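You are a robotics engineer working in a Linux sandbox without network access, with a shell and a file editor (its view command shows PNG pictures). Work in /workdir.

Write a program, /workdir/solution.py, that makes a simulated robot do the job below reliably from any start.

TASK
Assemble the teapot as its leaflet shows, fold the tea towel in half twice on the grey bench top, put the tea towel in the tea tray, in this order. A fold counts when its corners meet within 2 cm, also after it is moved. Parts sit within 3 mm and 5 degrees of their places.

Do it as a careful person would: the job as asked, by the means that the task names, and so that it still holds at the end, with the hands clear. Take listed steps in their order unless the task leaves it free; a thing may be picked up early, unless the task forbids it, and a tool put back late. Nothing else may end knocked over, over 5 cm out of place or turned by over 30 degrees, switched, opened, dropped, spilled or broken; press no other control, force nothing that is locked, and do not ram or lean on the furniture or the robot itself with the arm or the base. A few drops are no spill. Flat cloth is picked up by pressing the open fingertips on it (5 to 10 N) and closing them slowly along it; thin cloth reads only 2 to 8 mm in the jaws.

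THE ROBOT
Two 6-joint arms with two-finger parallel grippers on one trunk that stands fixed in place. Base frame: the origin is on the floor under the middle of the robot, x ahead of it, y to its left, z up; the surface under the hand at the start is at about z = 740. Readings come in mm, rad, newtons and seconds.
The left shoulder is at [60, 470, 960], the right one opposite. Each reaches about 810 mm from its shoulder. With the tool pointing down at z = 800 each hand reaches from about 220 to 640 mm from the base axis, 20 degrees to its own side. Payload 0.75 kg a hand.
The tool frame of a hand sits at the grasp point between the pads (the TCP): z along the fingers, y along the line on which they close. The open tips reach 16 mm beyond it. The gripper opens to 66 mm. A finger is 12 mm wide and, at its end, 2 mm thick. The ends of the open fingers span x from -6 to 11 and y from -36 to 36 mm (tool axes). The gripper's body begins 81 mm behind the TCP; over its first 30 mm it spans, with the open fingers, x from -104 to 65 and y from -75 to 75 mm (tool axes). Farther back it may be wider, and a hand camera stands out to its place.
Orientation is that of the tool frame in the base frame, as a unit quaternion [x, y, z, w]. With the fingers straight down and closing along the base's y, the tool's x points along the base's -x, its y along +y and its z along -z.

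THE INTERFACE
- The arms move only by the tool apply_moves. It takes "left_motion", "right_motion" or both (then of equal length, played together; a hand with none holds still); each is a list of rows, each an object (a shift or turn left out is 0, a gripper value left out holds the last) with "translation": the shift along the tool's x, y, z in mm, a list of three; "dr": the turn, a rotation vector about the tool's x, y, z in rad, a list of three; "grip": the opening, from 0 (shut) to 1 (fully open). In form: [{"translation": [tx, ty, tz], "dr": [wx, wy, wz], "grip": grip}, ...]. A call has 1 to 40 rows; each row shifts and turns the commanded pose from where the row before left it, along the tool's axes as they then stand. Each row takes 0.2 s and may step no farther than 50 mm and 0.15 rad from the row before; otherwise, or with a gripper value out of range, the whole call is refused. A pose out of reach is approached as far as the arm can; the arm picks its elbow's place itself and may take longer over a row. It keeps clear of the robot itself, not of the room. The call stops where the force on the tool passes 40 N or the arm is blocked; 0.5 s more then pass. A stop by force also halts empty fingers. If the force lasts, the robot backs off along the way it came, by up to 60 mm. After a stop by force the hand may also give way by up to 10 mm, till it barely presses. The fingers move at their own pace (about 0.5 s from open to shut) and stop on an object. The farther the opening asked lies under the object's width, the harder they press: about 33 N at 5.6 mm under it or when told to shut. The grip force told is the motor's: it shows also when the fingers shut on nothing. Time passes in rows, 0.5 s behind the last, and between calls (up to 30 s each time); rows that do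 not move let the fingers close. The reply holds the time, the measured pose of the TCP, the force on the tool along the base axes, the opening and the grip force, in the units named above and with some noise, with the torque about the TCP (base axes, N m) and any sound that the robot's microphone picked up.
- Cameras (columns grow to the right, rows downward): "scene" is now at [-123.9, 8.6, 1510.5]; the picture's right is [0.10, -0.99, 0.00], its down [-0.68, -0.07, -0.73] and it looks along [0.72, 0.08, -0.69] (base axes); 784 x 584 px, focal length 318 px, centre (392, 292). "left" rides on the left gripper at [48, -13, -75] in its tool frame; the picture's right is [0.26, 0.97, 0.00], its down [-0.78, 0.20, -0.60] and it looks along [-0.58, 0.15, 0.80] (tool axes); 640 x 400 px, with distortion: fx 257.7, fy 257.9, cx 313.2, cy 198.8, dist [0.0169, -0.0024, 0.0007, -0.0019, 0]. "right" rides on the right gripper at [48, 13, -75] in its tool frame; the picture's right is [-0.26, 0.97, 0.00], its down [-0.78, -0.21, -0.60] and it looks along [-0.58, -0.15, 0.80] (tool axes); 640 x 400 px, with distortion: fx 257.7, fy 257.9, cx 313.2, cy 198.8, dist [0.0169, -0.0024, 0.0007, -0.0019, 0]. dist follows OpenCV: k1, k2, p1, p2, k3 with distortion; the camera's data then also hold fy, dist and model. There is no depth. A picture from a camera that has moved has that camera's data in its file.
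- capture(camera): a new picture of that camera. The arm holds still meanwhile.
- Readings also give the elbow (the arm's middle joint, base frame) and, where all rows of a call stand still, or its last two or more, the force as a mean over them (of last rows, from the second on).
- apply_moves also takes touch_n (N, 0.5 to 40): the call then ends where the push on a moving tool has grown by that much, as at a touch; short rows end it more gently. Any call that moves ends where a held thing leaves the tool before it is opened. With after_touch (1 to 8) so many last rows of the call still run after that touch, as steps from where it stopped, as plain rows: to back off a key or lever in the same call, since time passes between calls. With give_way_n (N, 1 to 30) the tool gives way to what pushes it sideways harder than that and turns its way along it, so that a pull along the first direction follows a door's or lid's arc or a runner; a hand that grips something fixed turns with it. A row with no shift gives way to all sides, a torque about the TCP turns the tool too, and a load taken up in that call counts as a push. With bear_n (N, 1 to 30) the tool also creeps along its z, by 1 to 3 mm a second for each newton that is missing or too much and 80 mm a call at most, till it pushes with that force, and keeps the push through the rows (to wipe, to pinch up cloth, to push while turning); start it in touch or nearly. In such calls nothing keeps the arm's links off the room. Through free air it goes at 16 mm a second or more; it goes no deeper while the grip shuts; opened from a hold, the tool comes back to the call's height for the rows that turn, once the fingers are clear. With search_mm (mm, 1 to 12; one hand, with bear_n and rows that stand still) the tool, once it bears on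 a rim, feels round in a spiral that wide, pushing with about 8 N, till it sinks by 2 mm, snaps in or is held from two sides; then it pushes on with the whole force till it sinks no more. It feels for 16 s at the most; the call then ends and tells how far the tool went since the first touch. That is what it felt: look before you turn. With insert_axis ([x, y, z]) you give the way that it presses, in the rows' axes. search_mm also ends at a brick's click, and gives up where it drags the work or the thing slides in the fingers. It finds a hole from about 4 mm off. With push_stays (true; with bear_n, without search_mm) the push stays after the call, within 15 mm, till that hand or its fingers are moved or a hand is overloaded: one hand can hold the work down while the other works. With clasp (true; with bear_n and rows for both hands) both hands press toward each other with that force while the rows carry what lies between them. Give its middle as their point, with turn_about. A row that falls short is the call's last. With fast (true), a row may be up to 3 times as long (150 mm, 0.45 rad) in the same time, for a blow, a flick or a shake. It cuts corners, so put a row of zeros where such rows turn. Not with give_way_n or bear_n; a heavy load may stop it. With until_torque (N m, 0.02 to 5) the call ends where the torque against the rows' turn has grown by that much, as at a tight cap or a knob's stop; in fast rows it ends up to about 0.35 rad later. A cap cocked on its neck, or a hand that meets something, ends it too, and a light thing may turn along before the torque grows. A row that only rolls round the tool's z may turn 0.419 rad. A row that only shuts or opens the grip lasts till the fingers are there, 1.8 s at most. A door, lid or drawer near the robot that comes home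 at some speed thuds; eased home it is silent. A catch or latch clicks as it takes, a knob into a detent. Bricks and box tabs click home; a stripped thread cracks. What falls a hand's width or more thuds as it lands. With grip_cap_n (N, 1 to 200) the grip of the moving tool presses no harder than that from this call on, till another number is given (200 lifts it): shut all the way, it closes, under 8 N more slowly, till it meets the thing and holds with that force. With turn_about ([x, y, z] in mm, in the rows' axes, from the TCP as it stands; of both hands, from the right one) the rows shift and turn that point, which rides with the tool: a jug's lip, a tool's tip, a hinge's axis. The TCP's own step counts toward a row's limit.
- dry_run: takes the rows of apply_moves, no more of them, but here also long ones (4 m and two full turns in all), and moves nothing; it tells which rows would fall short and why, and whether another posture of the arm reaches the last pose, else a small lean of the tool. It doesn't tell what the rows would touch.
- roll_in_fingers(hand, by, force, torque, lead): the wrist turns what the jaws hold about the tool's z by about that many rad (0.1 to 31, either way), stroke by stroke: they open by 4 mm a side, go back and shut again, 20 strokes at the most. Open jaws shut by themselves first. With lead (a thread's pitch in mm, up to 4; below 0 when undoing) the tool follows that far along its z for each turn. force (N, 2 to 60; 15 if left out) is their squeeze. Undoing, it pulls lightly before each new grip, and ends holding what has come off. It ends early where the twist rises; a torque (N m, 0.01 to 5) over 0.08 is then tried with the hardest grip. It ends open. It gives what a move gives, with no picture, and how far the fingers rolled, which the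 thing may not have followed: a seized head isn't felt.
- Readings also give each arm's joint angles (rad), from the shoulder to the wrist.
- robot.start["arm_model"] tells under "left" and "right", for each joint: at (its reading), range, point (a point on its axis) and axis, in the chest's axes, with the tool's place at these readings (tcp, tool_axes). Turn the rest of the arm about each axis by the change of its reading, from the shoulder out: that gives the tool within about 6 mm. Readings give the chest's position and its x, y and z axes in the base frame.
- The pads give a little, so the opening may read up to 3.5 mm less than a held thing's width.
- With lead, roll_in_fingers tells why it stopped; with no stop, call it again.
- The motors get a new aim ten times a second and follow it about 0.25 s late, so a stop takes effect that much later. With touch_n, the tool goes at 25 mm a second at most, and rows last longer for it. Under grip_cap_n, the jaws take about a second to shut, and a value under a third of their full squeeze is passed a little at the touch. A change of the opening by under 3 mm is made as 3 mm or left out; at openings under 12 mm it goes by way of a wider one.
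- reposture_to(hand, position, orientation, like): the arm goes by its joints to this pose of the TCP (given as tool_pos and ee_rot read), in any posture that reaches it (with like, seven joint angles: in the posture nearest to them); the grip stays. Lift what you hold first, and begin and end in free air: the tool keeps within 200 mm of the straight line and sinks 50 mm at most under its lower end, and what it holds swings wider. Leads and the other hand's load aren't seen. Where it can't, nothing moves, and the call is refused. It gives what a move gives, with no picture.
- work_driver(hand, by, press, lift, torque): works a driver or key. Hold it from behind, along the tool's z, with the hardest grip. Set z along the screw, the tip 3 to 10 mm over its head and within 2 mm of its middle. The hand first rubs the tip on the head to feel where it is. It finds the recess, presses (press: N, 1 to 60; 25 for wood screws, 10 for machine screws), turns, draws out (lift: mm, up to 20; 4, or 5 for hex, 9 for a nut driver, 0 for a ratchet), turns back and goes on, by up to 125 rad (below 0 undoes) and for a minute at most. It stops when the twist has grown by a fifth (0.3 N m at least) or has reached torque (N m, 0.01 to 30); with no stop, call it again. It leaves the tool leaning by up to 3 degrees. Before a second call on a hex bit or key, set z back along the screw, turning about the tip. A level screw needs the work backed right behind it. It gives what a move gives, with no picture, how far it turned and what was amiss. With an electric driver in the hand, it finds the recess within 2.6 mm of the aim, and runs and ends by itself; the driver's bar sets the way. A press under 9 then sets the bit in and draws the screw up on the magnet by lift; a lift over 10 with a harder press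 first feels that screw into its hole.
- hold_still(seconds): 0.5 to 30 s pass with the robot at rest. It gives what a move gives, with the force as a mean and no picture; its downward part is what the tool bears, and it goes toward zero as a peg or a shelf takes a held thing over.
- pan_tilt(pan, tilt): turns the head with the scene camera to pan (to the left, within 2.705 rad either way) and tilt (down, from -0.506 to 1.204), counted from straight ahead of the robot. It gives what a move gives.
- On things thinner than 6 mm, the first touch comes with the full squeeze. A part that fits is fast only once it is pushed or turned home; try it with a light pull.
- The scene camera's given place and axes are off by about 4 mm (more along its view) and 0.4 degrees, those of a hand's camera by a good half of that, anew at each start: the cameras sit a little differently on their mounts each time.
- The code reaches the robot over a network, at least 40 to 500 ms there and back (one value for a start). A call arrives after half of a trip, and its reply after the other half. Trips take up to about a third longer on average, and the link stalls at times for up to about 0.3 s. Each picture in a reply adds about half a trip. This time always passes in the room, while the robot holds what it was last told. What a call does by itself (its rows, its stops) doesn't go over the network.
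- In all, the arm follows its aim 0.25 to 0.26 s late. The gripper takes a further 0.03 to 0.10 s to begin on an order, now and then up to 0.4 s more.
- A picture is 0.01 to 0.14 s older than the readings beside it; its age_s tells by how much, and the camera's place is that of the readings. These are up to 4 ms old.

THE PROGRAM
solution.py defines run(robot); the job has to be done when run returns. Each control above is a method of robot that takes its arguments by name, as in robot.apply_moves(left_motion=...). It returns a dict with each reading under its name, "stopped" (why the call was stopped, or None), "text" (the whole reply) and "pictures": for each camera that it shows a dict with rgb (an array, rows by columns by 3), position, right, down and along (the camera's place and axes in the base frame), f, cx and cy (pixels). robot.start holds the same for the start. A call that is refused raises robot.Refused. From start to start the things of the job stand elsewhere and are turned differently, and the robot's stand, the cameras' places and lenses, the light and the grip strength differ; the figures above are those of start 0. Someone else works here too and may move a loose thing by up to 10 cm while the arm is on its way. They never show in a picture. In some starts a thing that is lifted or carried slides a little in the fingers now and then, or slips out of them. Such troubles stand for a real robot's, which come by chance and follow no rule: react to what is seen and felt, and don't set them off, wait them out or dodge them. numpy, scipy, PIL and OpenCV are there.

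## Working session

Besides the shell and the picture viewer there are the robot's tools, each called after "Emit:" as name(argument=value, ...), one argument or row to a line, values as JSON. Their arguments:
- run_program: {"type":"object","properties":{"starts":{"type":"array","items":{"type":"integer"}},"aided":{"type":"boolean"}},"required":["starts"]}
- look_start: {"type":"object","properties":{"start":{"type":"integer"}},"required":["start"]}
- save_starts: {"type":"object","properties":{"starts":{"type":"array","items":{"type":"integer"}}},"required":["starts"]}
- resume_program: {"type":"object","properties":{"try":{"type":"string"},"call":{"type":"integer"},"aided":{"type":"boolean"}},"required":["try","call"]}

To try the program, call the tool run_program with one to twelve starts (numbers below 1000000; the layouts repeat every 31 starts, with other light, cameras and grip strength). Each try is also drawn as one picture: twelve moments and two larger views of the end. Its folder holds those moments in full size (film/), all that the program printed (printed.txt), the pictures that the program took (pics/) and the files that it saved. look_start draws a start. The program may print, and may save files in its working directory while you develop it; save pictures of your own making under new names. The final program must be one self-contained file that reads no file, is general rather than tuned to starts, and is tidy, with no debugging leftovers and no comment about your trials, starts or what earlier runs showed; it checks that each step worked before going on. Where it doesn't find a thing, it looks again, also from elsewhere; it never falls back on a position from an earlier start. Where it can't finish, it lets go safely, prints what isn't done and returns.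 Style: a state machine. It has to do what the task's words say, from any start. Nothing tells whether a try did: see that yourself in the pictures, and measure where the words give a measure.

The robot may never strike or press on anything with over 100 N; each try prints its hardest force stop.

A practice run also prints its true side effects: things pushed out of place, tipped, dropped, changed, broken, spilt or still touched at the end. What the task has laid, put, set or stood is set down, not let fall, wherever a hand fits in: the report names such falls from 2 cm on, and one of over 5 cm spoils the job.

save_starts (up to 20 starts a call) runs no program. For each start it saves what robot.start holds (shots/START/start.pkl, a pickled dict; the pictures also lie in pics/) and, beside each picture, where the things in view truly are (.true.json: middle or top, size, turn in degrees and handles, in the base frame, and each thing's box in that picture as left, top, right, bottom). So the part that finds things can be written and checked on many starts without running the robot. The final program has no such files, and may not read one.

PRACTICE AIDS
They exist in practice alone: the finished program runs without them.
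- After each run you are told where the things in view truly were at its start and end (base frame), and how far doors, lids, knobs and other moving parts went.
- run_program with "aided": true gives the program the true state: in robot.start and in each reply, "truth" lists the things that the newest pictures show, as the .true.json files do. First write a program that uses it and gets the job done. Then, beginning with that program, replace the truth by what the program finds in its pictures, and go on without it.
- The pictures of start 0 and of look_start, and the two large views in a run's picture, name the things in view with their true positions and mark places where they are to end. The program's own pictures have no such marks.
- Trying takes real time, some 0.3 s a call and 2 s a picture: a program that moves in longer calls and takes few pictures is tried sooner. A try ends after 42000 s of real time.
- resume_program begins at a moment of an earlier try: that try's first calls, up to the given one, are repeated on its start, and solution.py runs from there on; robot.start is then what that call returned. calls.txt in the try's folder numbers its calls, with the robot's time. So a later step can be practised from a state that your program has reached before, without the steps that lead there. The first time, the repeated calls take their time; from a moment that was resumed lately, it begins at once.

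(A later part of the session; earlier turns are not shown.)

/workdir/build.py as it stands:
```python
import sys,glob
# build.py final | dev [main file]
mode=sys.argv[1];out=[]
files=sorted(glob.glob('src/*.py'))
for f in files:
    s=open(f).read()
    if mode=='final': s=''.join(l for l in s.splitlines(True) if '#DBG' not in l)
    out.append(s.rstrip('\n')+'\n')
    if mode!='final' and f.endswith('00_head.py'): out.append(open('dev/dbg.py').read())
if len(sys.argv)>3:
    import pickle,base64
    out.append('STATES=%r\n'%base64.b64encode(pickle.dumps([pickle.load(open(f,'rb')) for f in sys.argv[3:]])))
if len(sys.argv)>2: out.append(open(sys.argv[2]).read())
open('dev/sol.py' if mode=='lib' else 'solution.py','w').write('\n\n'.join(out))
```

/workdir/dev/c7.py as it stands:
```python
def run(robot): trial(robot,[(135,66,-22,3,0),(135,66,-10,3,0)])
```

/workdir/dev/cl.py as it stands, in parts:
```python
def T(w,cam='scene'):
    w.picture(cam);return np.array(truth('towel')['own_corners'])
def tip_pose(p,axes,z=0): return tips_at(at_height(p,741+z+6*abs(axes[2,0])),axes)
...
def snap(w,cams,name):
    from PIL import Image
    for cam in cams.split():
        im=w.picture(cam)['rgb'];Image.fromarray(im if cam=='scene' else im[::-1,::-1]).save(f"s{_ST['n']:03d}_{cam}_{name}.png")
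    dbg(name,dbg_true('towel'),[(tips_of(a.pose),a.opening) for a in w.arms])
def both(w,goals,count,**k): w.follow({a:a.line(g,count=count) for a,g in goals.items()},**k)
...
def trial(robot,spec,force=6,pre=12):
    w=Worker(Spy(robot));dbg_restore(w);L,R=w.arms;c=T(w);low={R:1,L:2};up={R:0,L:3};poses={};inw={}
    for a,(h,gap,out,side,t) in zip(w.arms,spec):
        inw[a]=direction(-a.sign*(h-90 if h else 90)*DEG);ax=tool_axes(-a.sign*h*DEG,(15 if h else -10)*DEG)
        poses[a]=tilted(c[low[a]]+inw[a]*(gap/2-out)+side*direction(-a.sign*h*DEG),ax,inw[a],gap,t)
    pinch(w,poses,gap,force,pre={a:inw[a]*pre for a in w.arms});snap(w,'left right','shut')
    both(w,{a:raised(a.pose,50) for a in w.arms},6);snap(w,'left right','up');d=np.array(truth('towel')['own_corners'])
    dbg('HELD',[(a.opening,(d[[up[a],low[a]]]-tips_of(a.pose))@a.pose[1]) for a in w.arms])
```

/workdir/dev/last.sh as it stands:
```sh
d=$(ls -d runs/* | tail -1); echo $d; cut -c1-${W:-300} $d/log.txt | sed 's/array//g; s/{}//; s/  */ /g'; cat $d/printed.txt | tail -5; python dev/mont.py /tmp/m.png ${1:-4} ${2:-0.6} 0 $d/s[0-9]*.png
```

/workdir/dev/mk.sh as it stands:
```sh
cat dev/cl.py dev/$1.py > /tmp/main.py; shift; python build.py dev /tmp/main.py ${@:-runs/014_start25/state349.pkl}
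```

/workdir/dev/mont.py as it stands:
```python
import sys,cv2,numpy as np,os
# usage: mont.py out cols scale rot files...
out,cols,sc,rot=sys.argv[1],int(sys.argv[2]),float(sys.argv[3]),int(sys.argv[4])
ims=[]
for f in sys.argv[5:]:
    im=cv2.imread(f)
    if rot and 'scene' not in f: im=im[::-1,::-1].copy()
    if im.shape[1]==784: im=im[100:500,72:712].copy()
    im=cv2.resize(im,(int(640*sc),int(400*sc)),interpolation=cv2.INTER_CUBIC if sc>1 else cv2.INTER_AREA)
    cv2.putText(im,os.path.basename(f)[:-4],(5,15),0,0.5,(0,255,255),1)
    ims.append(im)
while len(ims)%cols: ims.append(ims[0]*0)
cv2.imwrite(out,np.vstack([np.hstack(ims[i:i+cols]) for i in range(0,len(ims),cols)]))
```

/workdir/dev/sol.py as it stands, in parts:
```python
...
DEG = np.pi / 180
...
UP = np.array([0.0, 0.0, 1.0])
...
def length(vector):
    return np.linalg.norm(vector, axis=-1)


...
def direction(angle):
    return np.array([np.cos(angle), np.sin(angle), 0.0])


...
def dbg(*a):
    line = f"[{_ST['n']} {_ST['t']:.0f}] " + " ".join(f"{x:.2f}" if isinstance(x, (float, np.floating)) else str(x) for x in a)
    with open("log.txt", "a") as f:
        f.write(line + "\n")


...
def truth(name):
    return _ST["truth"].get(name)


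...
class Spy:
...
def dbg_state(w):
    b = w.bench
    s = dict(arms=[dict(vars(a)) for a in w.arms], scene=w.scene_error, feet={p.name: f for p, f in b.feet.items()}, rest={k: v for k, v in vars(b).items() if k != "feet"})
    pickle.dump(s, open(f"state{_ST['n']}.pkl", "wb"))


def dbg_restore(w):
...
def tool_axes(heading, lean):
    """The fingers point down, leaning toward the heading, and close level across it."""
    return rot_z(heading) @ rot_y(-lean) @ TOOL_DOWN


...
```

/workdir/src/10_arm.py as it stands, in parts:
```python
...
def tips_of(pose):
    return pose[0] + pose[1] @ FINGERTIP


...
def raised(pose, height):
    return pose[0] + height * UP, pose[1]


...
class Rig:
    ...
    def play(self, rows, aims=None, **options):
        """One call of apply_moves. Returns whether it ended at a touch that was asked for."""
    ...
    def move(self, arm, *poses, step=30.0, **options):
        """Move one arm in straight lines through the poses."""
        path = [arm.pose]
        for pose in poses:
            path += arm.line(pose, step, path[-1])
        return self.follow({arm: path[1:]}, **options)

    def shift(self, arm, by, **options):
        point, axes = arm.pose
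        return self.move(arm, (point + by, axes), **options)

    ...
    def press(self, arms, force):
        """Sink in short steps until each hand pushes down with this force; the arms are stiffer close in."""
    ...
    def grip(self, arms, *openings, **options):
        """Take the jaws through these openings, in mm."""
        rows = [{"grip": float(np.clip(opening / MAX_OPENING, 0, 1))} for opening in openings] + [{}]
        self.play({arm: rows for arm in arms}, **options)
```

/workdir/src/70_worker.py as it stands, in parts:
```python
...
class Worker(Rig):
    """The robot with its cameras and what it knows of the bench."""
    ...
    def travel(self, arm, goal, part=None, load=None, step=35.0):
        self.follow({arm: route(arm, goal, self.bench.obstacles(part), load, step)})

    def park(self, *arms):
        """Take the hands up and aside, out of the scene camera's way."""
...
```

Emit:
resume_program(
  try="019_start25",
  call=387,
  aided=true,
)

```text
start 25: the program crashed; ended at 785 s after 36 calls; force stops 0; side effects: none; picture: runs/024_start25/film.png
truly, at the start (base frame, mm): teapot warmer base middle [428.0, 413.0, 746.0], turned -87.0 degrees; candle dish middle [589.0, -254.0, 746.0], turned -119.0 degrees; tealight middle [590.0, -155.0, 748.0], turned 68.0 degrees; warmer ring middle [579.0, 463.0, 762.0], turned 78.0 degrees; enamel teapot middle [278.0, 435.0, 786.0], turned -85.0 degrees; tea strainer middle [454.0, 564.0, 773.0], turned -144.0 degrees; teapot lid middle [713.0, -420.0, 756.0], turned 56.0 degrees; tea towel middle [439.0, 104.0, 741.0], its own corners [[289.0, -99.0, 741.0], [570.0, -104.0, 741.0], [582.0, 299.0, 741.0], [301.0, 303.0, 743.0]], 100% lying open; grey bench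 top top [550.0, 100.0, 740.0], turned -90.0 degrees; tray top [373.0, -267.0, 746.0], turned -100.0 degrees; teapot leaflet middle [766.0, 300.0, 873.0], turned -88.0 degrees
truly, at the end (base frame, mm): teapot warmer base middle [428.0, 413.0, 746.0], turned -87.0 degrees; warmer ring middle [427.0, 413.0, 768.0], turned 71.0 degrees; enamel teapot middle [428.0, 414.0, 831.0], turned -90.0 degrees; tea strainer middle [428.0, 414.0, 855.0], turned 149.0 degrees; teapot lid middle [429.0, 414.0, 897.0], turned 152.0 degrees; tea towel middle [301.0, -7.0, 750.0], its own corners [[203.0, 34.0, 741.0], [245.0, 89.0, 741.0], [234.0, 95.0, 747.0], [235.0, 71.0, 741.0]], 30% lying open; grey bench top top [550.0, 100.0, 740.0], turned -90.0 degrees; tray top [373.0, -267.0, 746.0], turned -100.0 degrees; tea tray middle [373.0, -267.0, 749.0], turned -100.0 degrees
Traceback (most recent call last):
  File "solution.py", line 1344, in run
    snap(w,'left','free');w.park(F,N);snap(w,'scene','end');dbg_state(w)
                          ~~~~~~^^^^^
  File "solution.py", line 986, in park
    self.move(arm, raised(arm.pose, lift), (high, arm.facing(high)), (point, arm.facing(point)), step=40)
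    ~~~~~~~~~^^^^^^^^^^^^^^^^^^^^^^^^^^^^^^^^^^^^^^^^^^^^^^^^^^^^^^^^^^^^^^^^^^^^^^^^^^^^^^^^^^^^^^^^^^^^
  File "solution.py", line 329, in move
    return self.follow({arm: path[1:]}, **options)
           ~~~~~~~~~~~^^^^^^^^^^^^^^^^^^^^^^^^^^^^
  File "solution.py", line 319, in follow
    if self.play({arm: rows[arm][batch] for arm in rows},
       ~~~~~~~~~^^^^^^^^^^^^^^^^^^^^^^^^^^^^^^^^^^^^^^^^^
  File "solution.py", line 299, in play
    raise StepFailed(stopped)
<run_path>.StepFailed: stopped in row 6 (left hand): the arm was blocked; the commanded pose is now the measured one
```

```bash
cd /workdir; W=260 sh dev/last.sh
```

```text
runs/024_start25
[8 743] above TRUE [[228, -108, 752], [234, -113, 741], [242, 289, 741], [250, 277, 743]] top 759.0 open 0.53 d01 13 d23 15 d03 386 d12 402 d02 397 d13 390 [(([261.6, 92.7, 775.3]), 65.8), (([375.4, 83.2, 773.4]), 43.8)]
[12 749] pressed [(([ 3.3, -0.9, -0.2]), ([0.9, 4.4, 9.2])), (([ 3.4, -1.5, -0.9]), ([ -3. , -10.2, 7. ]))]
[16 759] shut TRUE [[201, -67, 752], [213, -81, 741], [218, 258, 741], [228, 247, 743]] top 759.0 open 0.48 d01 21 d23 15 d03 315 d12 339 d02 326 d13 328 [(([261.7, 87.2, 741.6]), 10.5), (([374.2, 91.5, 743.8]), 0.0)]
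[20 762] up TRUE [[187, -39, 749], [203, -65, 741], [215, 244, 741], [226, 234, 743]] top 816.0 open 0.47 d01 32 d23 15 d03 276 d12 309 d02 284 d13 300 [(([273.8, 85.7, 795.2]), 9.8), (([386. , 85.4, 796.5]), 0.0)]
[24 767] top TRUE [[198, 110, 795], [226, 107, 752], [229, 108, 748], [231, 132, 779]] top 954.0 open 0.13 d01 51 d23 39 d03 43 d12 5 d02 56 d13 37 [(([279.2, 104. , 933.9]), 9.8), (([390.6, 103.4, 936.8]), 0.0)]
[27 770] touch TRUE [[218, 81, 743], [236, 113, 741], [239, 128, 741], [244, 127, 760]] top 908.0 open 0.17 d01 37 d23 20 d03 56 d12 15 d02 52 d13 25 [(([278.5, 55.4, 887.8]), 9.8), (([387.9, 58.5, 888.4]), 0.0)]
[30 775] down TRUE [[203, 33, 741], [245, 88, 741], [234, 93, 746], [235, 71, 741]] top 776.0 open 0.29 d01 69 d23 23 d03 50 d12 13 d02 68 d13 20 [(([277.3, -86.3, 754.7]), 9.8), (([386.3, -80. , 756.1]), 0.0)]
[33 782] TEXT ["right hand out of reach, approached as far as the arm can: row 1 (row 1: the arm can't take that pose from this posture; short by 0.0 mm and 0.052 rad)"]
[34 782] free TRUE [[203, 34, 741], [245, 89, 741], [234, 95, 747], [235, 71, 741]] top 770.0 open 0.3 d01 69 d23 25 d03 49 d12 14 d02 69 d13 21 [(([274.1, -98.1, 811.9]), 65.5), (([380.3, -90.1, 814.8]), 65.8)]
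[35 784] TEXT ['right hand out of reach, approached as far as the arm can: row 3 (row 3: the arm would meet the other arm; short by 40.0 mm and 0.0 rad)']
[36 785] TEXT ['stops so far: 1', 'stopped in row 6 (left hand): the arm was blocked; the commanded pose is now the measured one']
                 {arm: aims[arm][batch][-1] for arm in rows}, **options):
                 ^^^^^^^^^^^^^^^^^^^^^^^^^^^^^^^^^^^^^^^^^^^^^^^^^^^^^^^
  File "solution.py", line 299, in play
    raise StepFailed(stopped)
<run_path>.StepFailed: stopped in row 6 (left hand): the arm was blocked; the commanded pose is now the measured one
```

View /tmp/m.png

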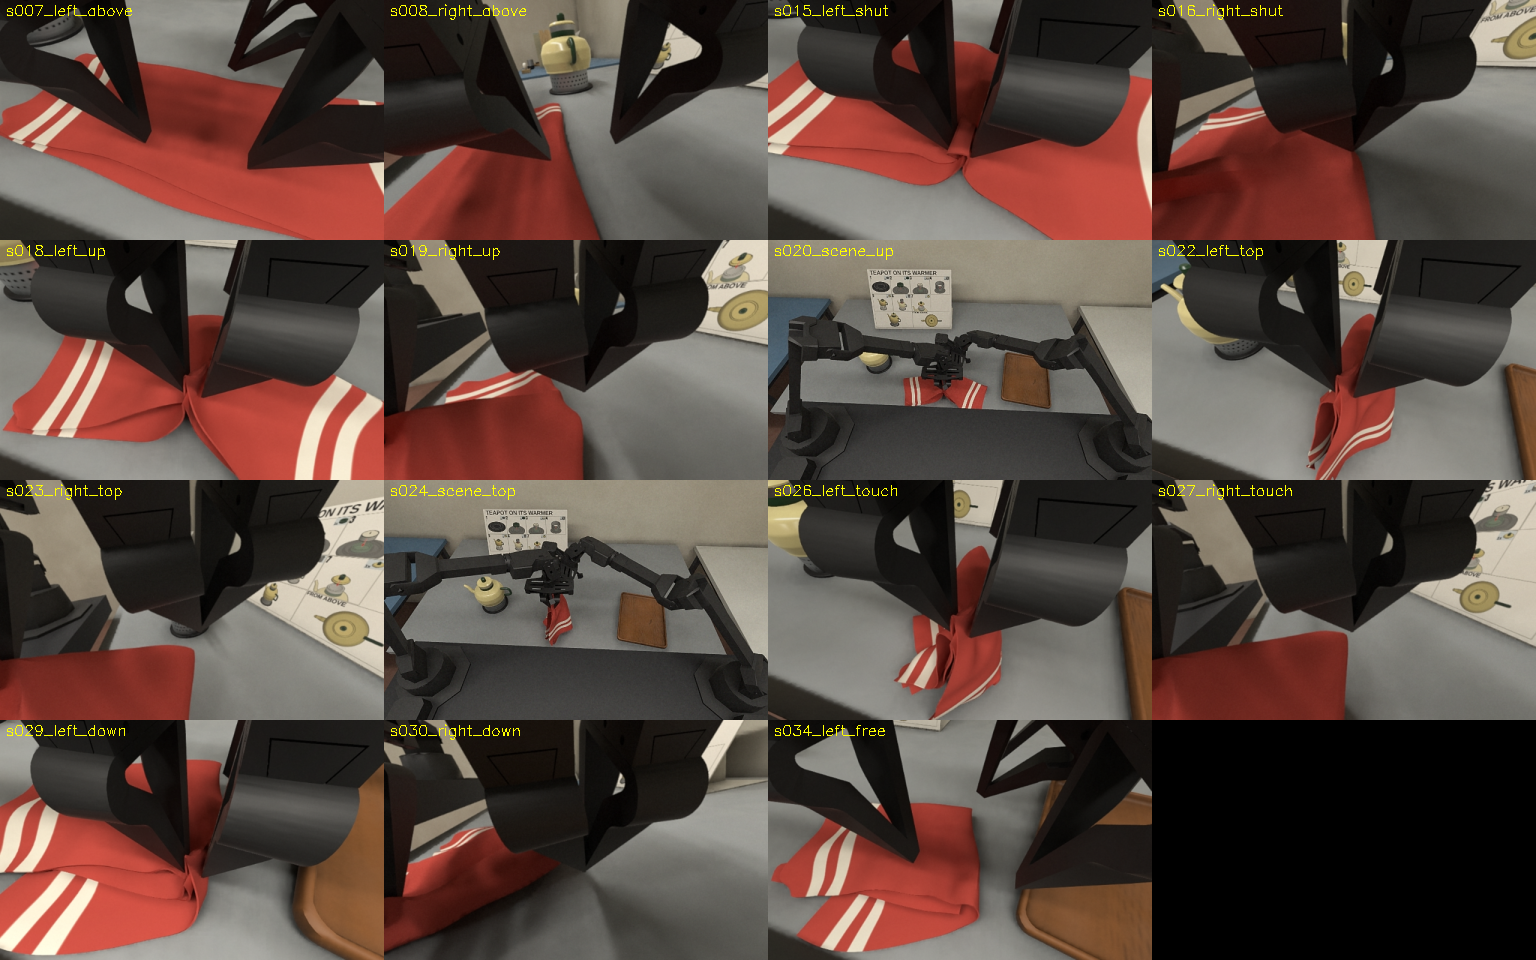

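```bash
cd /workdir && cat >> dev/cl.py <<'E'
def shut(w,a,gap):
    try: w.grip([a],*np.linspace(gap,0,int(gap/3.3)+1)[1:],0)
    except StepFailed: w.grip([a],0,0)
def rel(a):
    d=np.array(truth('towel')['own_corners']);dbg('   from tips',length(d-tips_of(a.pose)),a.opening)
E
cat > dev/c9.py <<'E'
def run(robot):
    w=Worker(Spy(robot));dbg_restore(w);a,F=w.arms;c=T(w);m=(c[1]+c[2])/2;ax=tool_axes(0,0)
    pose=tip_pose(m+[X,0,0],ax,1)
    w.grip([a],66,grip_cap_n=200);w.travel(a,raised(pose,30));w.move(F,(np.array([420,-250,930.]),tool_axes(110*DEG,35*DEG)))
    w.move(a,raised(pose,12),step=6);w.move(a,raised(pose,1),step=3);w.press([a],6)
    dbg('pressed',tips_of(a.pose)-tips_of(pose),a.force)
    shut(w,a,66);snap(w,'left right','shut');rel(a)
    go=lambda y,z:w.move(a,(pose[0]+[15,y,z],ax),step=12)
    go(0,60);snap(w,'left right','up');rel(a)
    go(0,200);go(130,200);snap(w,'left right','top');rel(a)
    go(130,180);go(60,150);snap(w,'left right','touch');rel(a)
    go(-30,100);snap(w,'left right','mid')
    go(-125,14);snap(w,'left right','down');rel(a)
    w.grip([a],14,24);w.shift(a,np.array([0,-25,30.]),step=6);w.shift(a,40*UP);w.grip([a],66)
    snap(w,'left right','free');w.park(F,a);snap(w,'scene','end');dbg_state(w)
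X=80
E
sh dev/mk.sh c9
```

```text
(no output)
```

Emit:
resume_program(
  try="019_start25",
  call=387,
  aided=true,
)

```text
start 25: the program ran to its end; ended at 795 s after 38 calls; force stops 0; side effects: none; picture: runs/025_start25/film.png
truly, at the start (base frame, mm): teapot warmer base middle [428.0, 413.0, 746.0], turned -87.0 degrees; candle dish middle [589.0, -254.0, 746.0], turned -119.0 degrees; tealight middle [590.0, -155.0, 748.0], turned 68.0 degrees; warmer ring middle [579.0, 463.0, 762.0], turned 78.0 degrees; enamel teapot middle [278.0, 435.0, 786.0], turned -85.0 degrees; tea strainer middle [454.0, 564.0, 773.0], turned -144.0 degrees; teapot lid middle [713.0, -420.0, 756.0], turned 56.0 degrees; tea towel middle [439.0, 104.0, 741.0], its own corners [[289.0, -99.0, 741.0], [570.0, -104.0, 741.0], [582.0, 299.0, 741.0], [301.0, 303.0, 743.0]], 100% lying open; grey bench top top [550.0, 100.0, 740.0], turned -90.0 degrees; tray top [373.0, -267.0, 746.0], turned -100.0 degrees; teapot leaflet middle [766.0, 300.0, 873.0], turned -88.0 degrees
truly, at the end (base frame, mm): teapot warmer base middle [428.0, 413.0, 746.0], turned -87.0 degrees; warmer ring middle [427.0, 413.0, 768.0], turned 71.0 degrees; enamel teapot middle [428.0, 414.0, 831.0], turned -90.0 degrees; tea strainer middle [428.0, 414.0, 855.0], turned 149.0 degrees; teapot lid middle [429.0, 414.0, 897.0], turned 152.0 degrees; tea towel middle [327.0, 38.0, 748.0], its own corners [[252.0, 123.0, 741.0], [278.0, 140.0, 744.0], [332.0, 159.0, 741.0], [338.0, 140.0, 742.0]], 26% lying open; grey bench top top [550.0, 100.0, 740.0], turned -90.0 degrees; tray top [373.0, -267.0, 746.0], turned -100.0 degrees
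```

```bash
cd /workdir; W=172 sh dev/last.sh
```

```text
runs/025_start25
[9 744] pressed [ 0.9 -4.5 -0.3] [-0.2 0.9 7.2]
[12 749] shut TRUE [[244, -87, 752], [250, -92, 741], [253, 263, 741], [260, 250, 743]] top 773.0 open 0.45 d01 13 d23 15 d03 337 d12 355 d02 350 d13 342 [(([320.7,
[12 749] from tips [188. 189.9 191.2 176.5] 8.80
[15 752] up TRUE [[246, -61, 752], [254, -70, 741], [262, 247, 741], [269, 229, 743]] top 823.0 open 0.4 d01 16 d23 19 d03 291 d12 317 d02 309 d13 299 [(([328.6, 8
[15 752] from tips [175.5 182.6 180. 161. ] 3.80
[19 760] top TRUE [[275, 206, 768], [290, 236, 754], [337, 217, 743], [339, 216, 769]] top 974.0 open 0.09 d01 36 d23 26 d03 65 d12 52 d02 68 d13 55 [(([335. , 216.
[19 760] from tips [186.6 196.6 201.4 175.4] 3.80
[23 765] touch TRUE [[258, 189, 741], [283, 203, 742], [335, 218, 741], [339, 198, 743]] top 920.0 open 0.11 d01 29 d23 20 d03 82 d12 54 d02 82 d13 56 [(([333.2, 14
[23 765] from tips [171.8 165.5 164.3 155.2] 3.80
[26 768] mid TRUE [[256, 159, 741], [278, 176, 744], [328, 198, 741], [336, 180, 743]] top 870.0 open 0.19 d01 28 d23 20 d03 83 d12 55 d02 82 d13 58 [(([332.9, 58.
[29 772] down TRUE [[252, 123, 741], [278, 139, 744], [331, 158, 741], [338, 140, 743]] top 783.0 open 0.24 d01 31 d23 19 d03 88 d12 56 d02 86 d13 60 [(([331.9, -36
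[29 772] from tips [178.7 183.6 194.7 176.7] 4.20
[35 779] free TRUE [[252, 123, 741], [278, 140, 744], [332, 159, 741], [338, 140, 742]] top 782.0 open 0.26 d01 31 d23 20 d03 88 d12 57 d02 88 d13 60 [(([332. , -62
[38 794] end TRUE [[252, 123, 741], [278, 140, 744], [332, 159, 741], [338, 140, 742]] top 782.0 open 0.26 d01 31 d23 20 d03 88 d12 57 d02 88 d13 60 [(([ 227.9, 65
```

View /tmp/m.png

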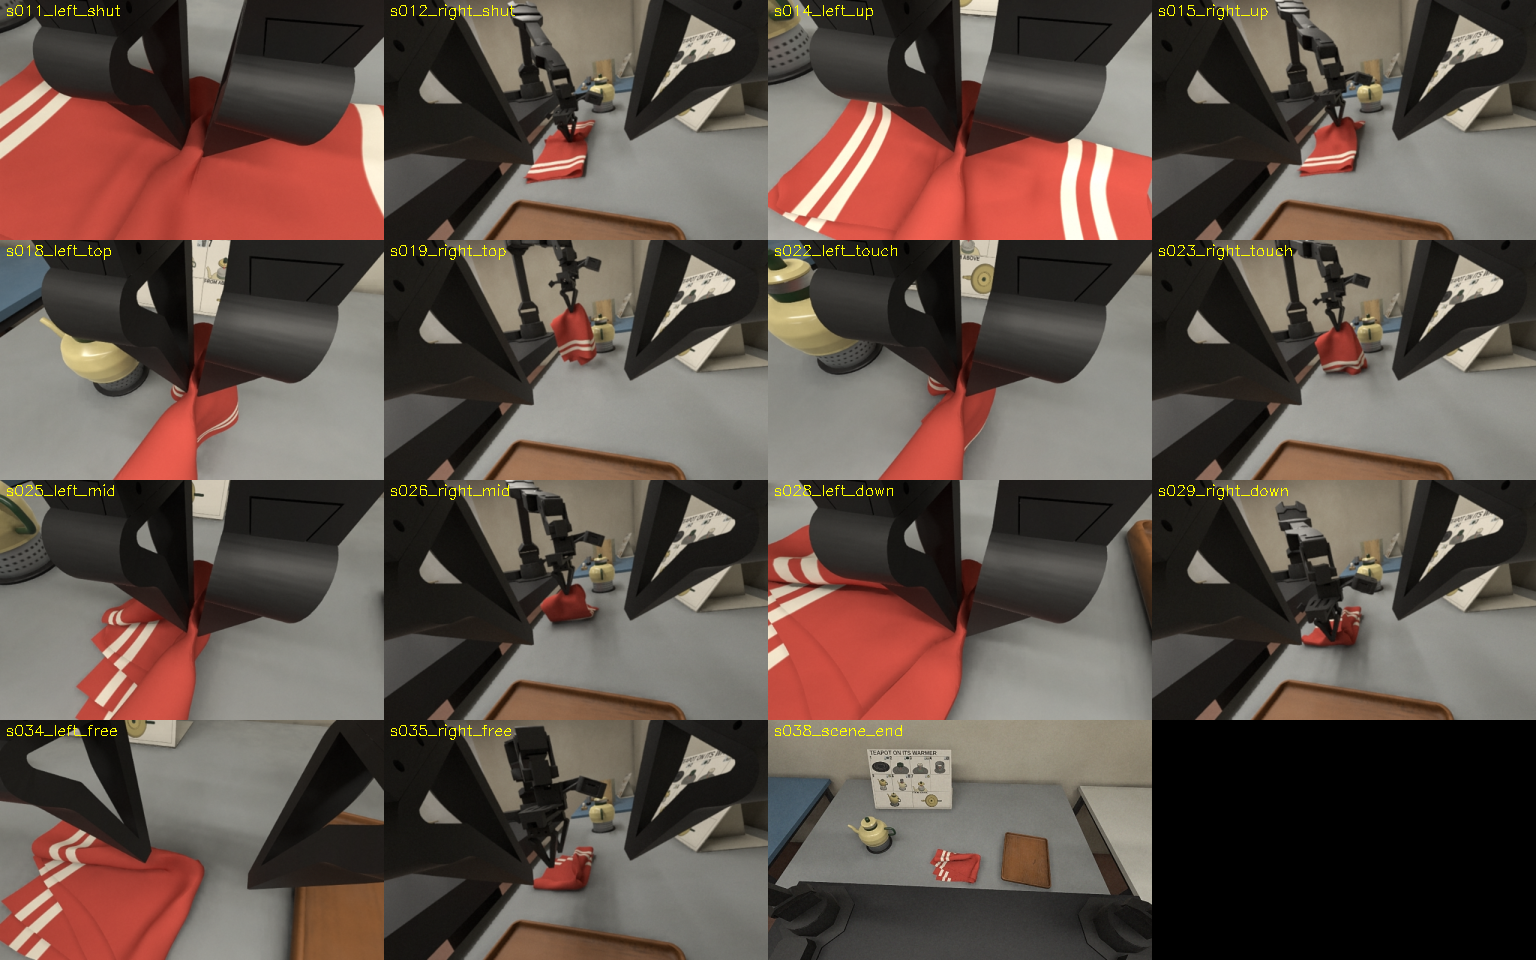

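```bash
cd /workdir && cat > dev/c9.py <<'E'
def run(robot):
    w=Worker(Spy(robot));dbg_restore(w);a,F=w.arms;c=T(w);ax=tool_axes(0,0)
    pose=tip_pose(c[3]+[X,-33-7,0],ax,1)
    w.grip([a],66,grip_cap_n=200);w.travel(a,raised(pose,30));w.move(F,(np.array([420,-270,930.]),tool_axes(110*DEG,35*DEG)))
    w.move(a,raised(pose,12),step=6);w.move(a,raised(pose,1),step=3);w.press([a],6)
    dbg('pressed',tips_of(a.pose)-tips_of(pose),a.force)
    shut(w,a,66);snap(w,'left right','shut');rel(a)
    go=lambda y,z:w.move(a,(pose[0]+[0,y,z],ax),step=12)
    go(0,60);snap(w,'left right','up');rel(a)
    go(-60,135);snap(w,'left right scene','top');rel(a);c=T(w)
    w.move(a,tip_pose(c[1]+[X+5,110,0],ax,60),step=12);snap(w,'left right','near');c=T(w)
    w.move(a,tip_pose(c[1]+[X+5,75,0],ax,15),step=8);snap(w,'left right','down');rel(a)
    w.grip([a],14,30,46);snap(w,'left','open');w.shift(a,np.array([0,-35,35.]),step=6);w.shift(a,40*UP);w.grip([a],66)
    snap(w,'left right','free');w.park(F,a);snap(w,'scene','end');dbg_state(w)
X=25
E
sh dev/mk.sh c9
```

```text
(no output)
```

Emit:
resume_program(
  try="019_start25",
  call=387,
  aided=true,
)

```text
start 25: the program ran to its end; ended at 797 s after 36 calls; force stops 0; side effects: none; picture: runs/026_start25/film.png
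truly, at the start (base frame, mm): teapot warmer base middle [428.0, 413.0, 746.0], turned -87.0 degrees; candle dish middle [589.0, -254.0, 746.0], turned -119.0 degrees; tealight middle [590.0, -155.0, 748.0], turned 68.0 degrees; warmer ring middle [579.0, 463.0, 762.0], turned 78.0 degrees; enamel teapot middle [278.0, 435.0, 786.0], turned -85.0 degrees; tea strainer middle [454.0, 564.0, 773.0], turned -144.0 degrees; teapot lid middle [713.0, -420.0, 756.0], turned 56.0 degrees; tea towel middle [439.0, 104.0, 741.0], its own corners [[289.0, -99.0, 741.0], [570.0, -104.0, 741.0], [582.0, 299.0, 741.0], [301.0, 303.0, 743.0]], 100% lying open; grey bench top top [550.0, 100.0, 740.0], turned -90.0 degrees; tray top [373.0, -267.0, 746.0], turned -100.0 degrees; teapot leaflet middle [766.0, 300.0, 873.0], turned -88.0 degrees
truly, at the end (base frame, mm): teapot warmer base middle [428.0, 413.0, 746.0], turned -87.0 degrees; warmer ring middle [427.0, 413.0, 768.0], turned 71.0 degrees; enamel teapot middle [428.0, 414.0, 831.0], turned -90.0 degrees; tea strainer middle [428.0, 414.0, 855.0], turned 149.0 degrees; teapot lid middle [429.0, 414.0, 897.0], turned 152.0 degrees; tea towel middle [274.0, 54.0, 747.0], its own corners [[220.0, -70.0, 752.0], [228.0, -78.0, 741.0], [170.0, 182.0, 741.0], [239.0, 18.0, 746.0]], 36% lying open; grey bench top top [550.0, 100.0, 740.0], turned -90.0 degrees; tray top [373.0, -267.0, 746.0], turned -100.0 degrees
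```

```bash
cd /workdir; W=160 sh dev/last.sh
```

```text
runs/026_start25
[8 742] pressed [-1.6 -1.4 -0.2] [-1.4 0.8 7.2]
[11 754] shut TRUE [[220, -80, 752], [228, -88, 741], [246, 265, 741], [251, 253, 742]] top 761.0 open 0.48 d01 16 d23 13 d03 335 d12 353 d02 346 d13 342 [(a
[11 754] from tips [320. 326.5 42. 30.3] 8.80
[14 757] up TRUE [[220, -69, 752], [228, -77, 741], [230, 260, 741], [247, 239, 773]] top 816.0 open 0.46 d01 16 d23 42 d03 310 d12 337 d02 329 d13 318 [(arr
[14 757] from tips [313.6 322. 77.2 38.1] 8.40
[18 760] top TRUE [[220, -69, 752], [228, -77, 741], [255, 304, 741], [250, 164, 854]] top 893.0 open 0.41 d01 16 d23 180 d03 256 d12 382 d02 375 d13 267 [(a
[18 760] from tips [280.2 290.8 187.4 35.3] 8.00
[22 765] near TRUE [[220, -69, 752], [228, -77, 741], [188, 214, 741], [238, 36, 778]] top 818.0 open 0.36 d01 16 d23 189 d03 110 d12 294 d02 285 d13 119 [(a
[26 769] down TRUE [[220, -70, 752], [228, -78, 741], [173, 183, 741], [238, 17, 748]] top 774.0 open 0.36 d01 16 d23 178 d03 89 d12 267 d02 258 d13 96 [(arr
[26 769] from tips [ 77.1 82.2 205.4 29.9] 8.00
[28 775] open TRUE [[220, -70, 752], [228, -78, 741], [170, 182, 741], [239, 18, 746]] top 778.0 open 0.36 d01 16 d23 178 d03 90 d12 266 d02 257 d13 97 [(arr
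[33 781] free TRUE [[220, -70, 752], [228, -78, 741], [170, 182, 741], [239, 18, 746]] top 778.0 open 0.36 d01 16 d23 178 d03 90 d12 266 d02 257 d13 97 [(arr
[36 797] end TRUE [[220, -70, 752], [228, -78, 741], [170, 182, 741], [239, 18, 746]] top 778.0 open 0.36 d01 16 d23 178 d03 90 d12 266 d02 257 d13 97 [(arra
```

View /tmp/m.png

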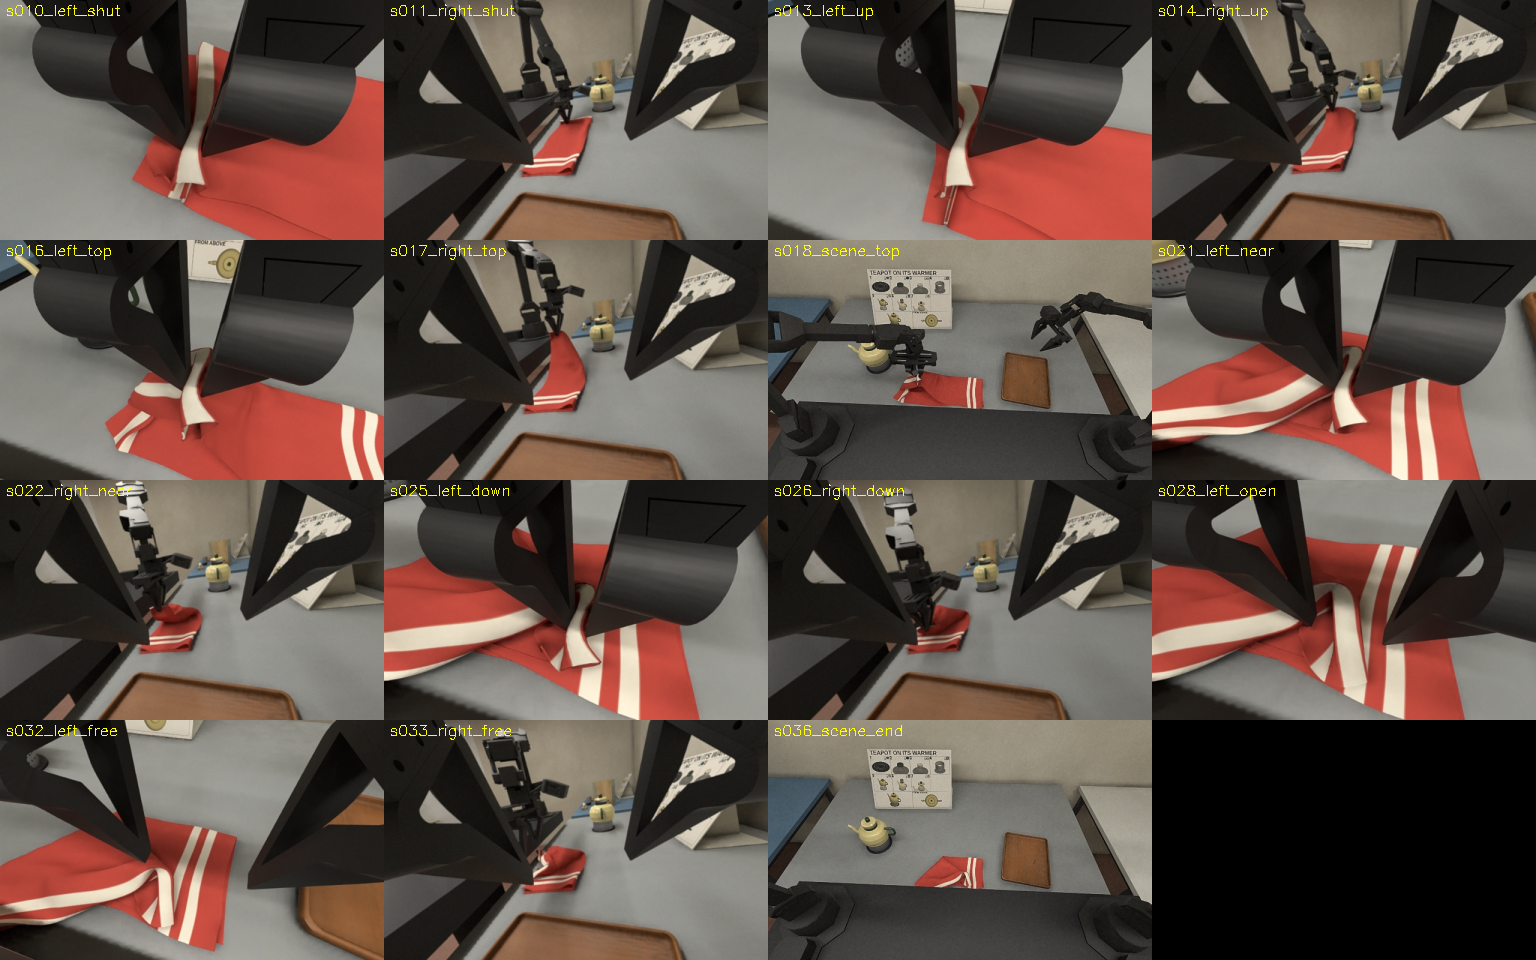

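```bash
cd /workdir && sed -i 's/pre={a:inw\[a\]\*pre for a in w.arms});snap/pre=pre and {a:inw[a]*pre for a in w.arms});snap/' dev/cl.py && echo "def run(robot): trial(robot,[(135,54,4,4,1.5),(135,54,8,4,2.5)],pre=0)" > dev/c7.py; sh dev/mk.sh c7
```

```text
(no output)
```

Emit:
resume_program(
  try="019_start25",
  call=387,
  aided=true,
)

```text
start 25: the program ran to its end; ended at 753 s after 12 calls; force stops 0; side effects: tt towel is still touched; picture: runs/027_start25/film.png
truly, at the start (base frame, mm): teapot warmer base middle [428.0, 413.0, 746.0], turned -87.0 degrees; candle dish middle [589.0, -254.0, 746.0], turned -119.0 degrees; tealight middle [590.0, -155.0, 748.0], turned 68.0 degrees; warmer ring middle [579.0, 463.0, 762.0], turned 78.0 degrees; enamel teapot middle [278.0, 435.0, 786.0], turned -85.0 degrees; tea strainer middle [454.0, 564.0, 773.0], turned -144.0 degrees; teapot lid middle [713.0, -420.0, 756.0], turned 56.0 degrees; tea towel middle [439.0, 104.0, 741.0], its own corners [[289.0, -99.0, 741.0], [570.0, -104.0, 741.0], [582.0, 299.0, 741.0], [301.0, 303.0, 743.0]], 100% lying open; grey bench top top [550.0, 100.0, 740.0], turned -90.0 degrees; tray top [373.0, -267.0, 746.0], turned -100.0 degrees; teapot leaflet middle [766.0, 300.0, 873.0], turned -88.0 degrees
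truly, at the end (base frame, mm): teapot warmer base middle [428.0, 413.0, 746.0], turned -87.0 degrees; warmer ring middle [427.0, 413.0, 768.0], turned 71.0 degrees; enamel teapot middle [428.0, 414.0, 831.0], turned -90.0 degrees; teapot lid middle [429.0, 414.0, 897.0], turned 152.0 degrees; tea towel middle [278.0, 98.0, 758.0], its own corners [[243.0, -92.0, 817.0], [234.0, -92.0, 751.0], [255.0, 266.0, 792.0], [254.0, 266.0, 798.0]], 44% lying open; grey bench top top [550.0, 100.0, 740.0], turned -90.0 degrees; tray top [373.0, -267.0, 746.0], turned -100.0 degrees; tea tray middle [373.0, -267.0, 749.0], turned -100.0 degrees
```

```bash
cd /workdir; W=200 sh dev/last.sh 2 1.0
```

```text
runs/027_start25
[6 744] pressed [(([-0.5, 1.5, -0.6]), ([-1.9, 1.8, 7.1])), (([-1.7, 0.8, -0.9]), ([-2.5, -5.9, 7.4]))]
[7 750] shut [(2.4, ([ 1.2, -5. , -0.2]), ([ 1. , -5.1, 7.3])), (1.8, ([-1.6, 9. , 0.9]), ([0. , 4.3, 3.3]))]
[9 750] shut TRUE [[245, -91, 769], [243, -89, 742], [256, 267, 742], [255, 266, 747]] top 769.0 open 0.48 d01 27 d23 5 d03 358 d12 356 d02 359 d13 355 [(([256.6, 265. , 742.6]), 2.4), ((
[12 753] up TRUE [[243, -92, 817], [234, -92, 751], [255, 266, 792], [254, 266, 798]] top 817.0 open 0.44 d01 67 d23 6 d03 359 d12 361 d02 359 d13 362 [(([255.6, 264.6, 793.4]), 2.4), (([
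[12 753] HELD [(2.4, ([[-1.4, -1.9, -4.5],
 [ 0.9, -1.4, 1.1]])), (1.8, ([[ -3.8, -0.3, -24.8],
 [ 7.5, 9.6, 40.1]]))]
```

View /tmp/m.png

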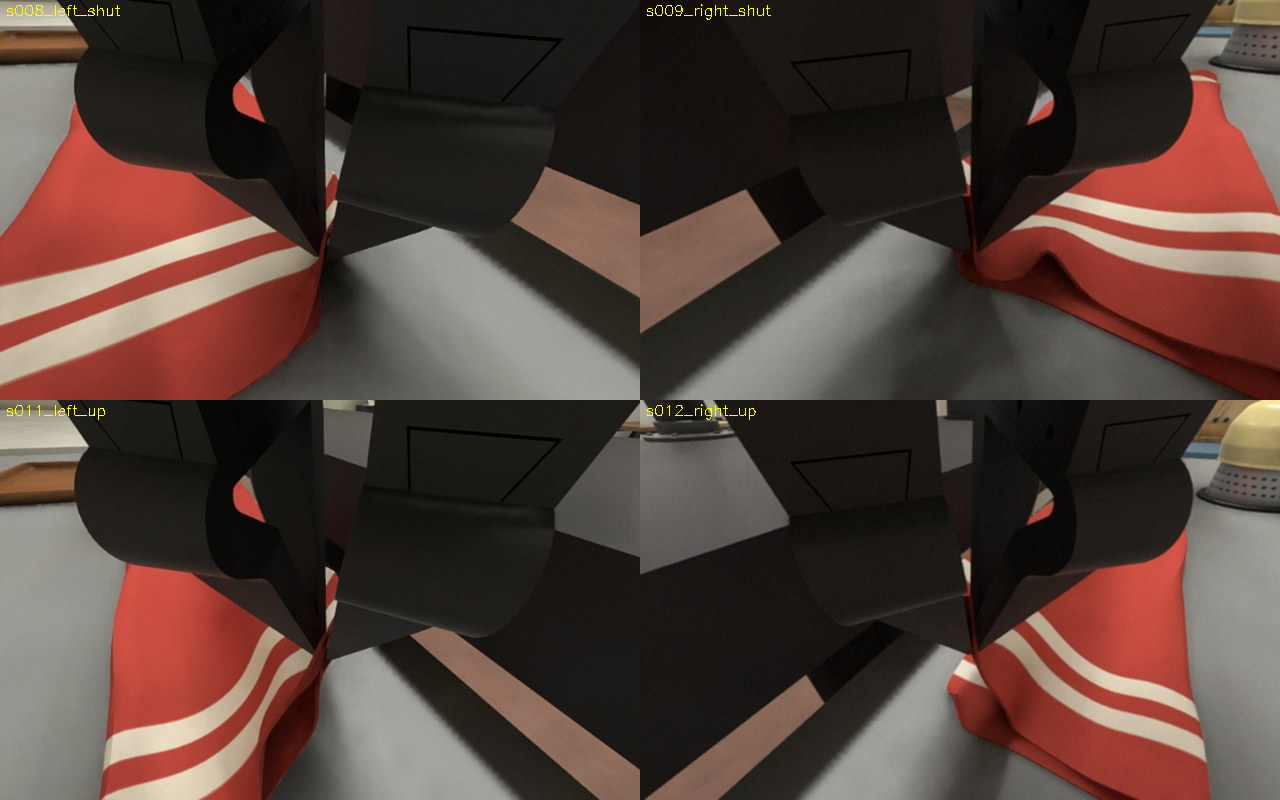

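```bash
cd /workdir && cat >> dev/cl.py <<'E'
def push(w,poses,force):
    both(w,{a:raised(poses[a],16) for a in poses},4);both(w,{a:raised(poses[a],6) for a in poses},4)
    f0={a:a.force[2] for a in poses};hist=[]
    both(w,{a:raised(poses[a],1) for a in poses},2)
    for _ in range(14):
        hist.append([(tips_of(a.pose)[2]-tips_of(poses[a])[2],a.force[2]-f0[a]) for a in poses])
        st={a:-UP*max(length((a.pose[0]-a.shoulder)[:2])/200,1.2) for a in poses if a.force[2]-f0[a]<force}
        if not st: break
        w.play({a:[{"translation":(s@a.pose[1]).tolist()},{},{}] for a,s in st.items()})
    dbg('push base',np.array(list(f0.values())),str(np.round(hist,1).transpose(1,0,2).tolist()),[tips_of(a.pose)-tips_of(poses[a]) for a in poses])
def shut2(w,arms,gap,st=3.3):
    try: w.grip(arms,*np.linspace(gap,0,int(gap/st)+1)[1:],0)
    except StepFailed: w.grip(arms,0,0)
E
cat > dev/c4.py <<'E'
def run(robot):
    w=Worker(Spy(robot));dbg_restore(w);L,R=w.arms;c=T(w)
    up={R:0,L:3};low={R:1,L:2};inw={a:direction(-a.sign*45*DEG) for a in w.arms};first=True
    ax=lambda a,h,l:tool_axes(-a.sign*h*DEG,l*DEG)
    for gap,tail,lean,force in((54,8,6,10),(54,8,6,15),(44,8,6,12),(50,-6,6,14)):
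        dbg('TRIAL',gap,tail,lean,force)
        k={a:max(c[up[a]],c[low[a]],key=lambda p:p@inw[a]*np.sign(tail)) for a in w.arms}
        poses={a:tip_pose(k[a]+inw[a]*(gap/2+tail)+2*direction(-a.sign*135*DEG),ax(a,135,lean),1) for a in w.arms};w.grip(w.arms,gap,grip_cap_n=200)
        if first:
            for a in w.arms:w.travel(a,raised(poses[a],25))
        first=False
        push(w,poses,force);shut2(w,w.arms,gap);o=[a.opening for a in w.arms];lo={a:a.pose for a in w.arms}
        both(w,{a:raised(a.pose,40) for a in w.arms},4);snap(w,'left right','up');d=np.array(truth('towel')['own_corners'])
        dbg('   HELD',o,[(a.opening,((d[[up[a],low[a]]]-tips_of(a.pose))@a.pose[1]).astype(int).tolist()) for a in w.arms])
        both(w,{a:raised(lo[a],0) for a in w.arms},6);w.grip(w.arms,*np.linspace(12,gap+4,8));both(w,{a:raised(lo[a],30) for a in w.arms},3)
        d=T(w,'left');dbg('   BACK',(d-c).astype(int).tolist(),truth('towel')['top_z']);c=d
E
sh dev/mk.sh c4
```

```text
(no output)
```

Emit:
resume_program(
  try="019_start25",
  call=387,
  aided=true,
)

```text
start 25: the program ran to its end; ended at 892 s after 76 calls; force stops 0; side effects: none; picture: runs/028_start25/film.png
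truly, at the start (base frame, mm): teapot warmer base middle [428.0, 413.0, 746.0], turned -87.0 degrees; candle dish middle [589.0, -254.0, 746.0], turned -119.0 degrees; tealight middle [590.0, -155.0, 748.0], turned 68.0 degrees; warmer ring middle [579.0, 463.0, 762.0], turned 78.0 degrees; enamel teapot middle [278.0, 435.0, 786.0], turned -85.0 degrees; tea strainer middle [454.0, 564.0, 773.0], turned -144.0 degrees; teapot lid middle [713.0, -420.0, 756.0], turned 56.0 degrees; tea towel middle [439.0, 104.0, 741.0], its own corners [[289.0, -99.0, 741.0], [570.0, -104.0, 741.0], [582.0, 299.0, 741.0], [301.0, 303.0, 743.0]], 100% lying open; grey bench top top [550.0, 100.0, 740.0], turned -90.0 degrees; tray top [373.0, -267.0, 746.0], turned -100.0 degrees; teapot leaflet middle [766.0, 300.0, 873.0], turned -88.0 degrees
truly, at the end (base frame, mm): teapot warmer base middle [428.0, 413.0, 746.0], turned -87.0 degrees; warmer ring middle [427.0, 413.0, 768.0], turned 71.0 degrees; enamel teapot middle [428.0, 414.0, 831.0], turned -90.0 degrees; tea strainer middle [428.0, 414.0, 855.0], turned 149.0 degrees; teapot lid middle [429.0, 414.0, 897.0], turned 152.0 degrees; tea towel middle [280.0, 88.0, 743.0], its own corners [[222.0, -103.0, 741.0], [242.0, -90.0, 750.0], [218.0, 279.0, 741.0], [227.0, 269.0, 743.0]], 51% lying open; grey bench top top [550.0, 100.0, 740.0], turned -90.0 degrees; tray top [373.0, -267.0, 746.0], turned -100.0 degrees; tea tray middle [373.0, -267.0, 749.0], turned -100.0 degrees
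```

```bash
cd /workdir; W=330 sh dev/last.sh | grep -v " up TRUE"
```

```text
runs/028_start25
[1 724] TRIAL 54 8 6 10
[10 748] push base [1.4 1.7] [[[1.3, 0.3], [0.3, 3.3], [0.3, 2.8], [-0.2, 12.2]], [[0.2, 1.5], [-0.1, 6.2], [-0.2, 10.9], [-0.2, 10.6]]] [([-0.6, -0.6, -0.2]), ([-0.9, 2.8, -0.2])]
[14 759] HELD [1.8, 3.5] [(1.8, [[1, 1, 10], [11, -25, 38]]), (3.1, [[2, 14, 5], [13, 12, 13]])]
[18 771] BACK [[1, -1, -6], [0, 3, 0], [1, 0, 0], [10, -13, -1]] 759.00
[18 771] TRIAL 54 8 6 15
[26 782] push base [1.5 0.7] [[[0.5, 0.6], [-0.4, 4.1], [-0.7, 11.6], [-0.9, 20.7], [-0.4, 19.6]], [[0.3, 1.4], [-0.3, 3.6], [-0.6, 8.7], [-0.5, 13.3], [-0.8, 18.6]]] [([ 0.9, -1.1, -0.4]), ([ 3.1, 2.9, -0.8])]
[30 793] HELD [4.5, 3.8] [(2.1, [[7, -23, 16], [12, -51, 33]]), (3.8, [[0, 11, 8], [11, 10, 13]])]
[34 806] BACK [[2, 4, -3], [-1, -3, 0], [-16, -2, 0], [-18, 13, 1]] 759.00
[34 806] TRIAL 44 8 6 12
[42 818] push base [1.4 1.1] [[[2.4, 0.1], [0.7, 0.2], [-0.1, 5.2], [-0.2, 7.5], [-0.6, 19.9]], [[0.5, -0.1], [-0.2, 3.7], [-0.3, 7.5], [-0.1, 9.9], [-0.3, 16.5]]] [([ 1.8, -1.1, -0.6]), ([ 3.1, 5.5, -0.3])]
[46 825] HELD [2.4, 2.1] [(2.4, [[3, -8, 11], [3, -40, 35]]), (1.8, [[-3, 11, 4], [10, 25, 31]])]
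[50 832] BACK [[-14, -1, 0], [-6, 4, 0], [-6, -1, 0], [-8, -7, 0]] 759.00
[50 832] TRIAL 50 -6 6 14
[54 839] TEXT ["right hand out of reach, approached as far as the arm can: row 3 (row 3: the arm would meet the robot's body; short by 6.0 mm and 0.0 rad)"]
[68 856] push base [1.2 1. ] [[[0.6, 0.4], [0.0, 2.0], [0.0, 3.1], [0.0, 2.4], [0.0, 2.2], [0.0, 2.9], [0.0, 0.8], [0.0, 3.1], [0.0, 2.3], [0.0, 2.2], [0.0, 1.8], [0.0, 2.2], [0.0, 0.4], [0.0, 1.9]], [[6.4, 0.4], [4.5, 0.6], [4.5, 0.4], [2.2, 0.7], [0.2, 1.4], [0.2, 1.2], [0.2, 2.0], [0.2, 1.2], [0.2, 1.1], [0.2, 1.6], [0.2, 0.5
[72 870] HELD [1.8, 4.2] [(1.8, [[-6, -1, 6], [0, -26, 41]]), (4.2, [[5, 1, 0], [8, 0, -3]])]
[76 891] BACK [[5, 3, -2], [15, 19, 9], [-3, -7, 0], [-7, -1, 0]] 758.00
```

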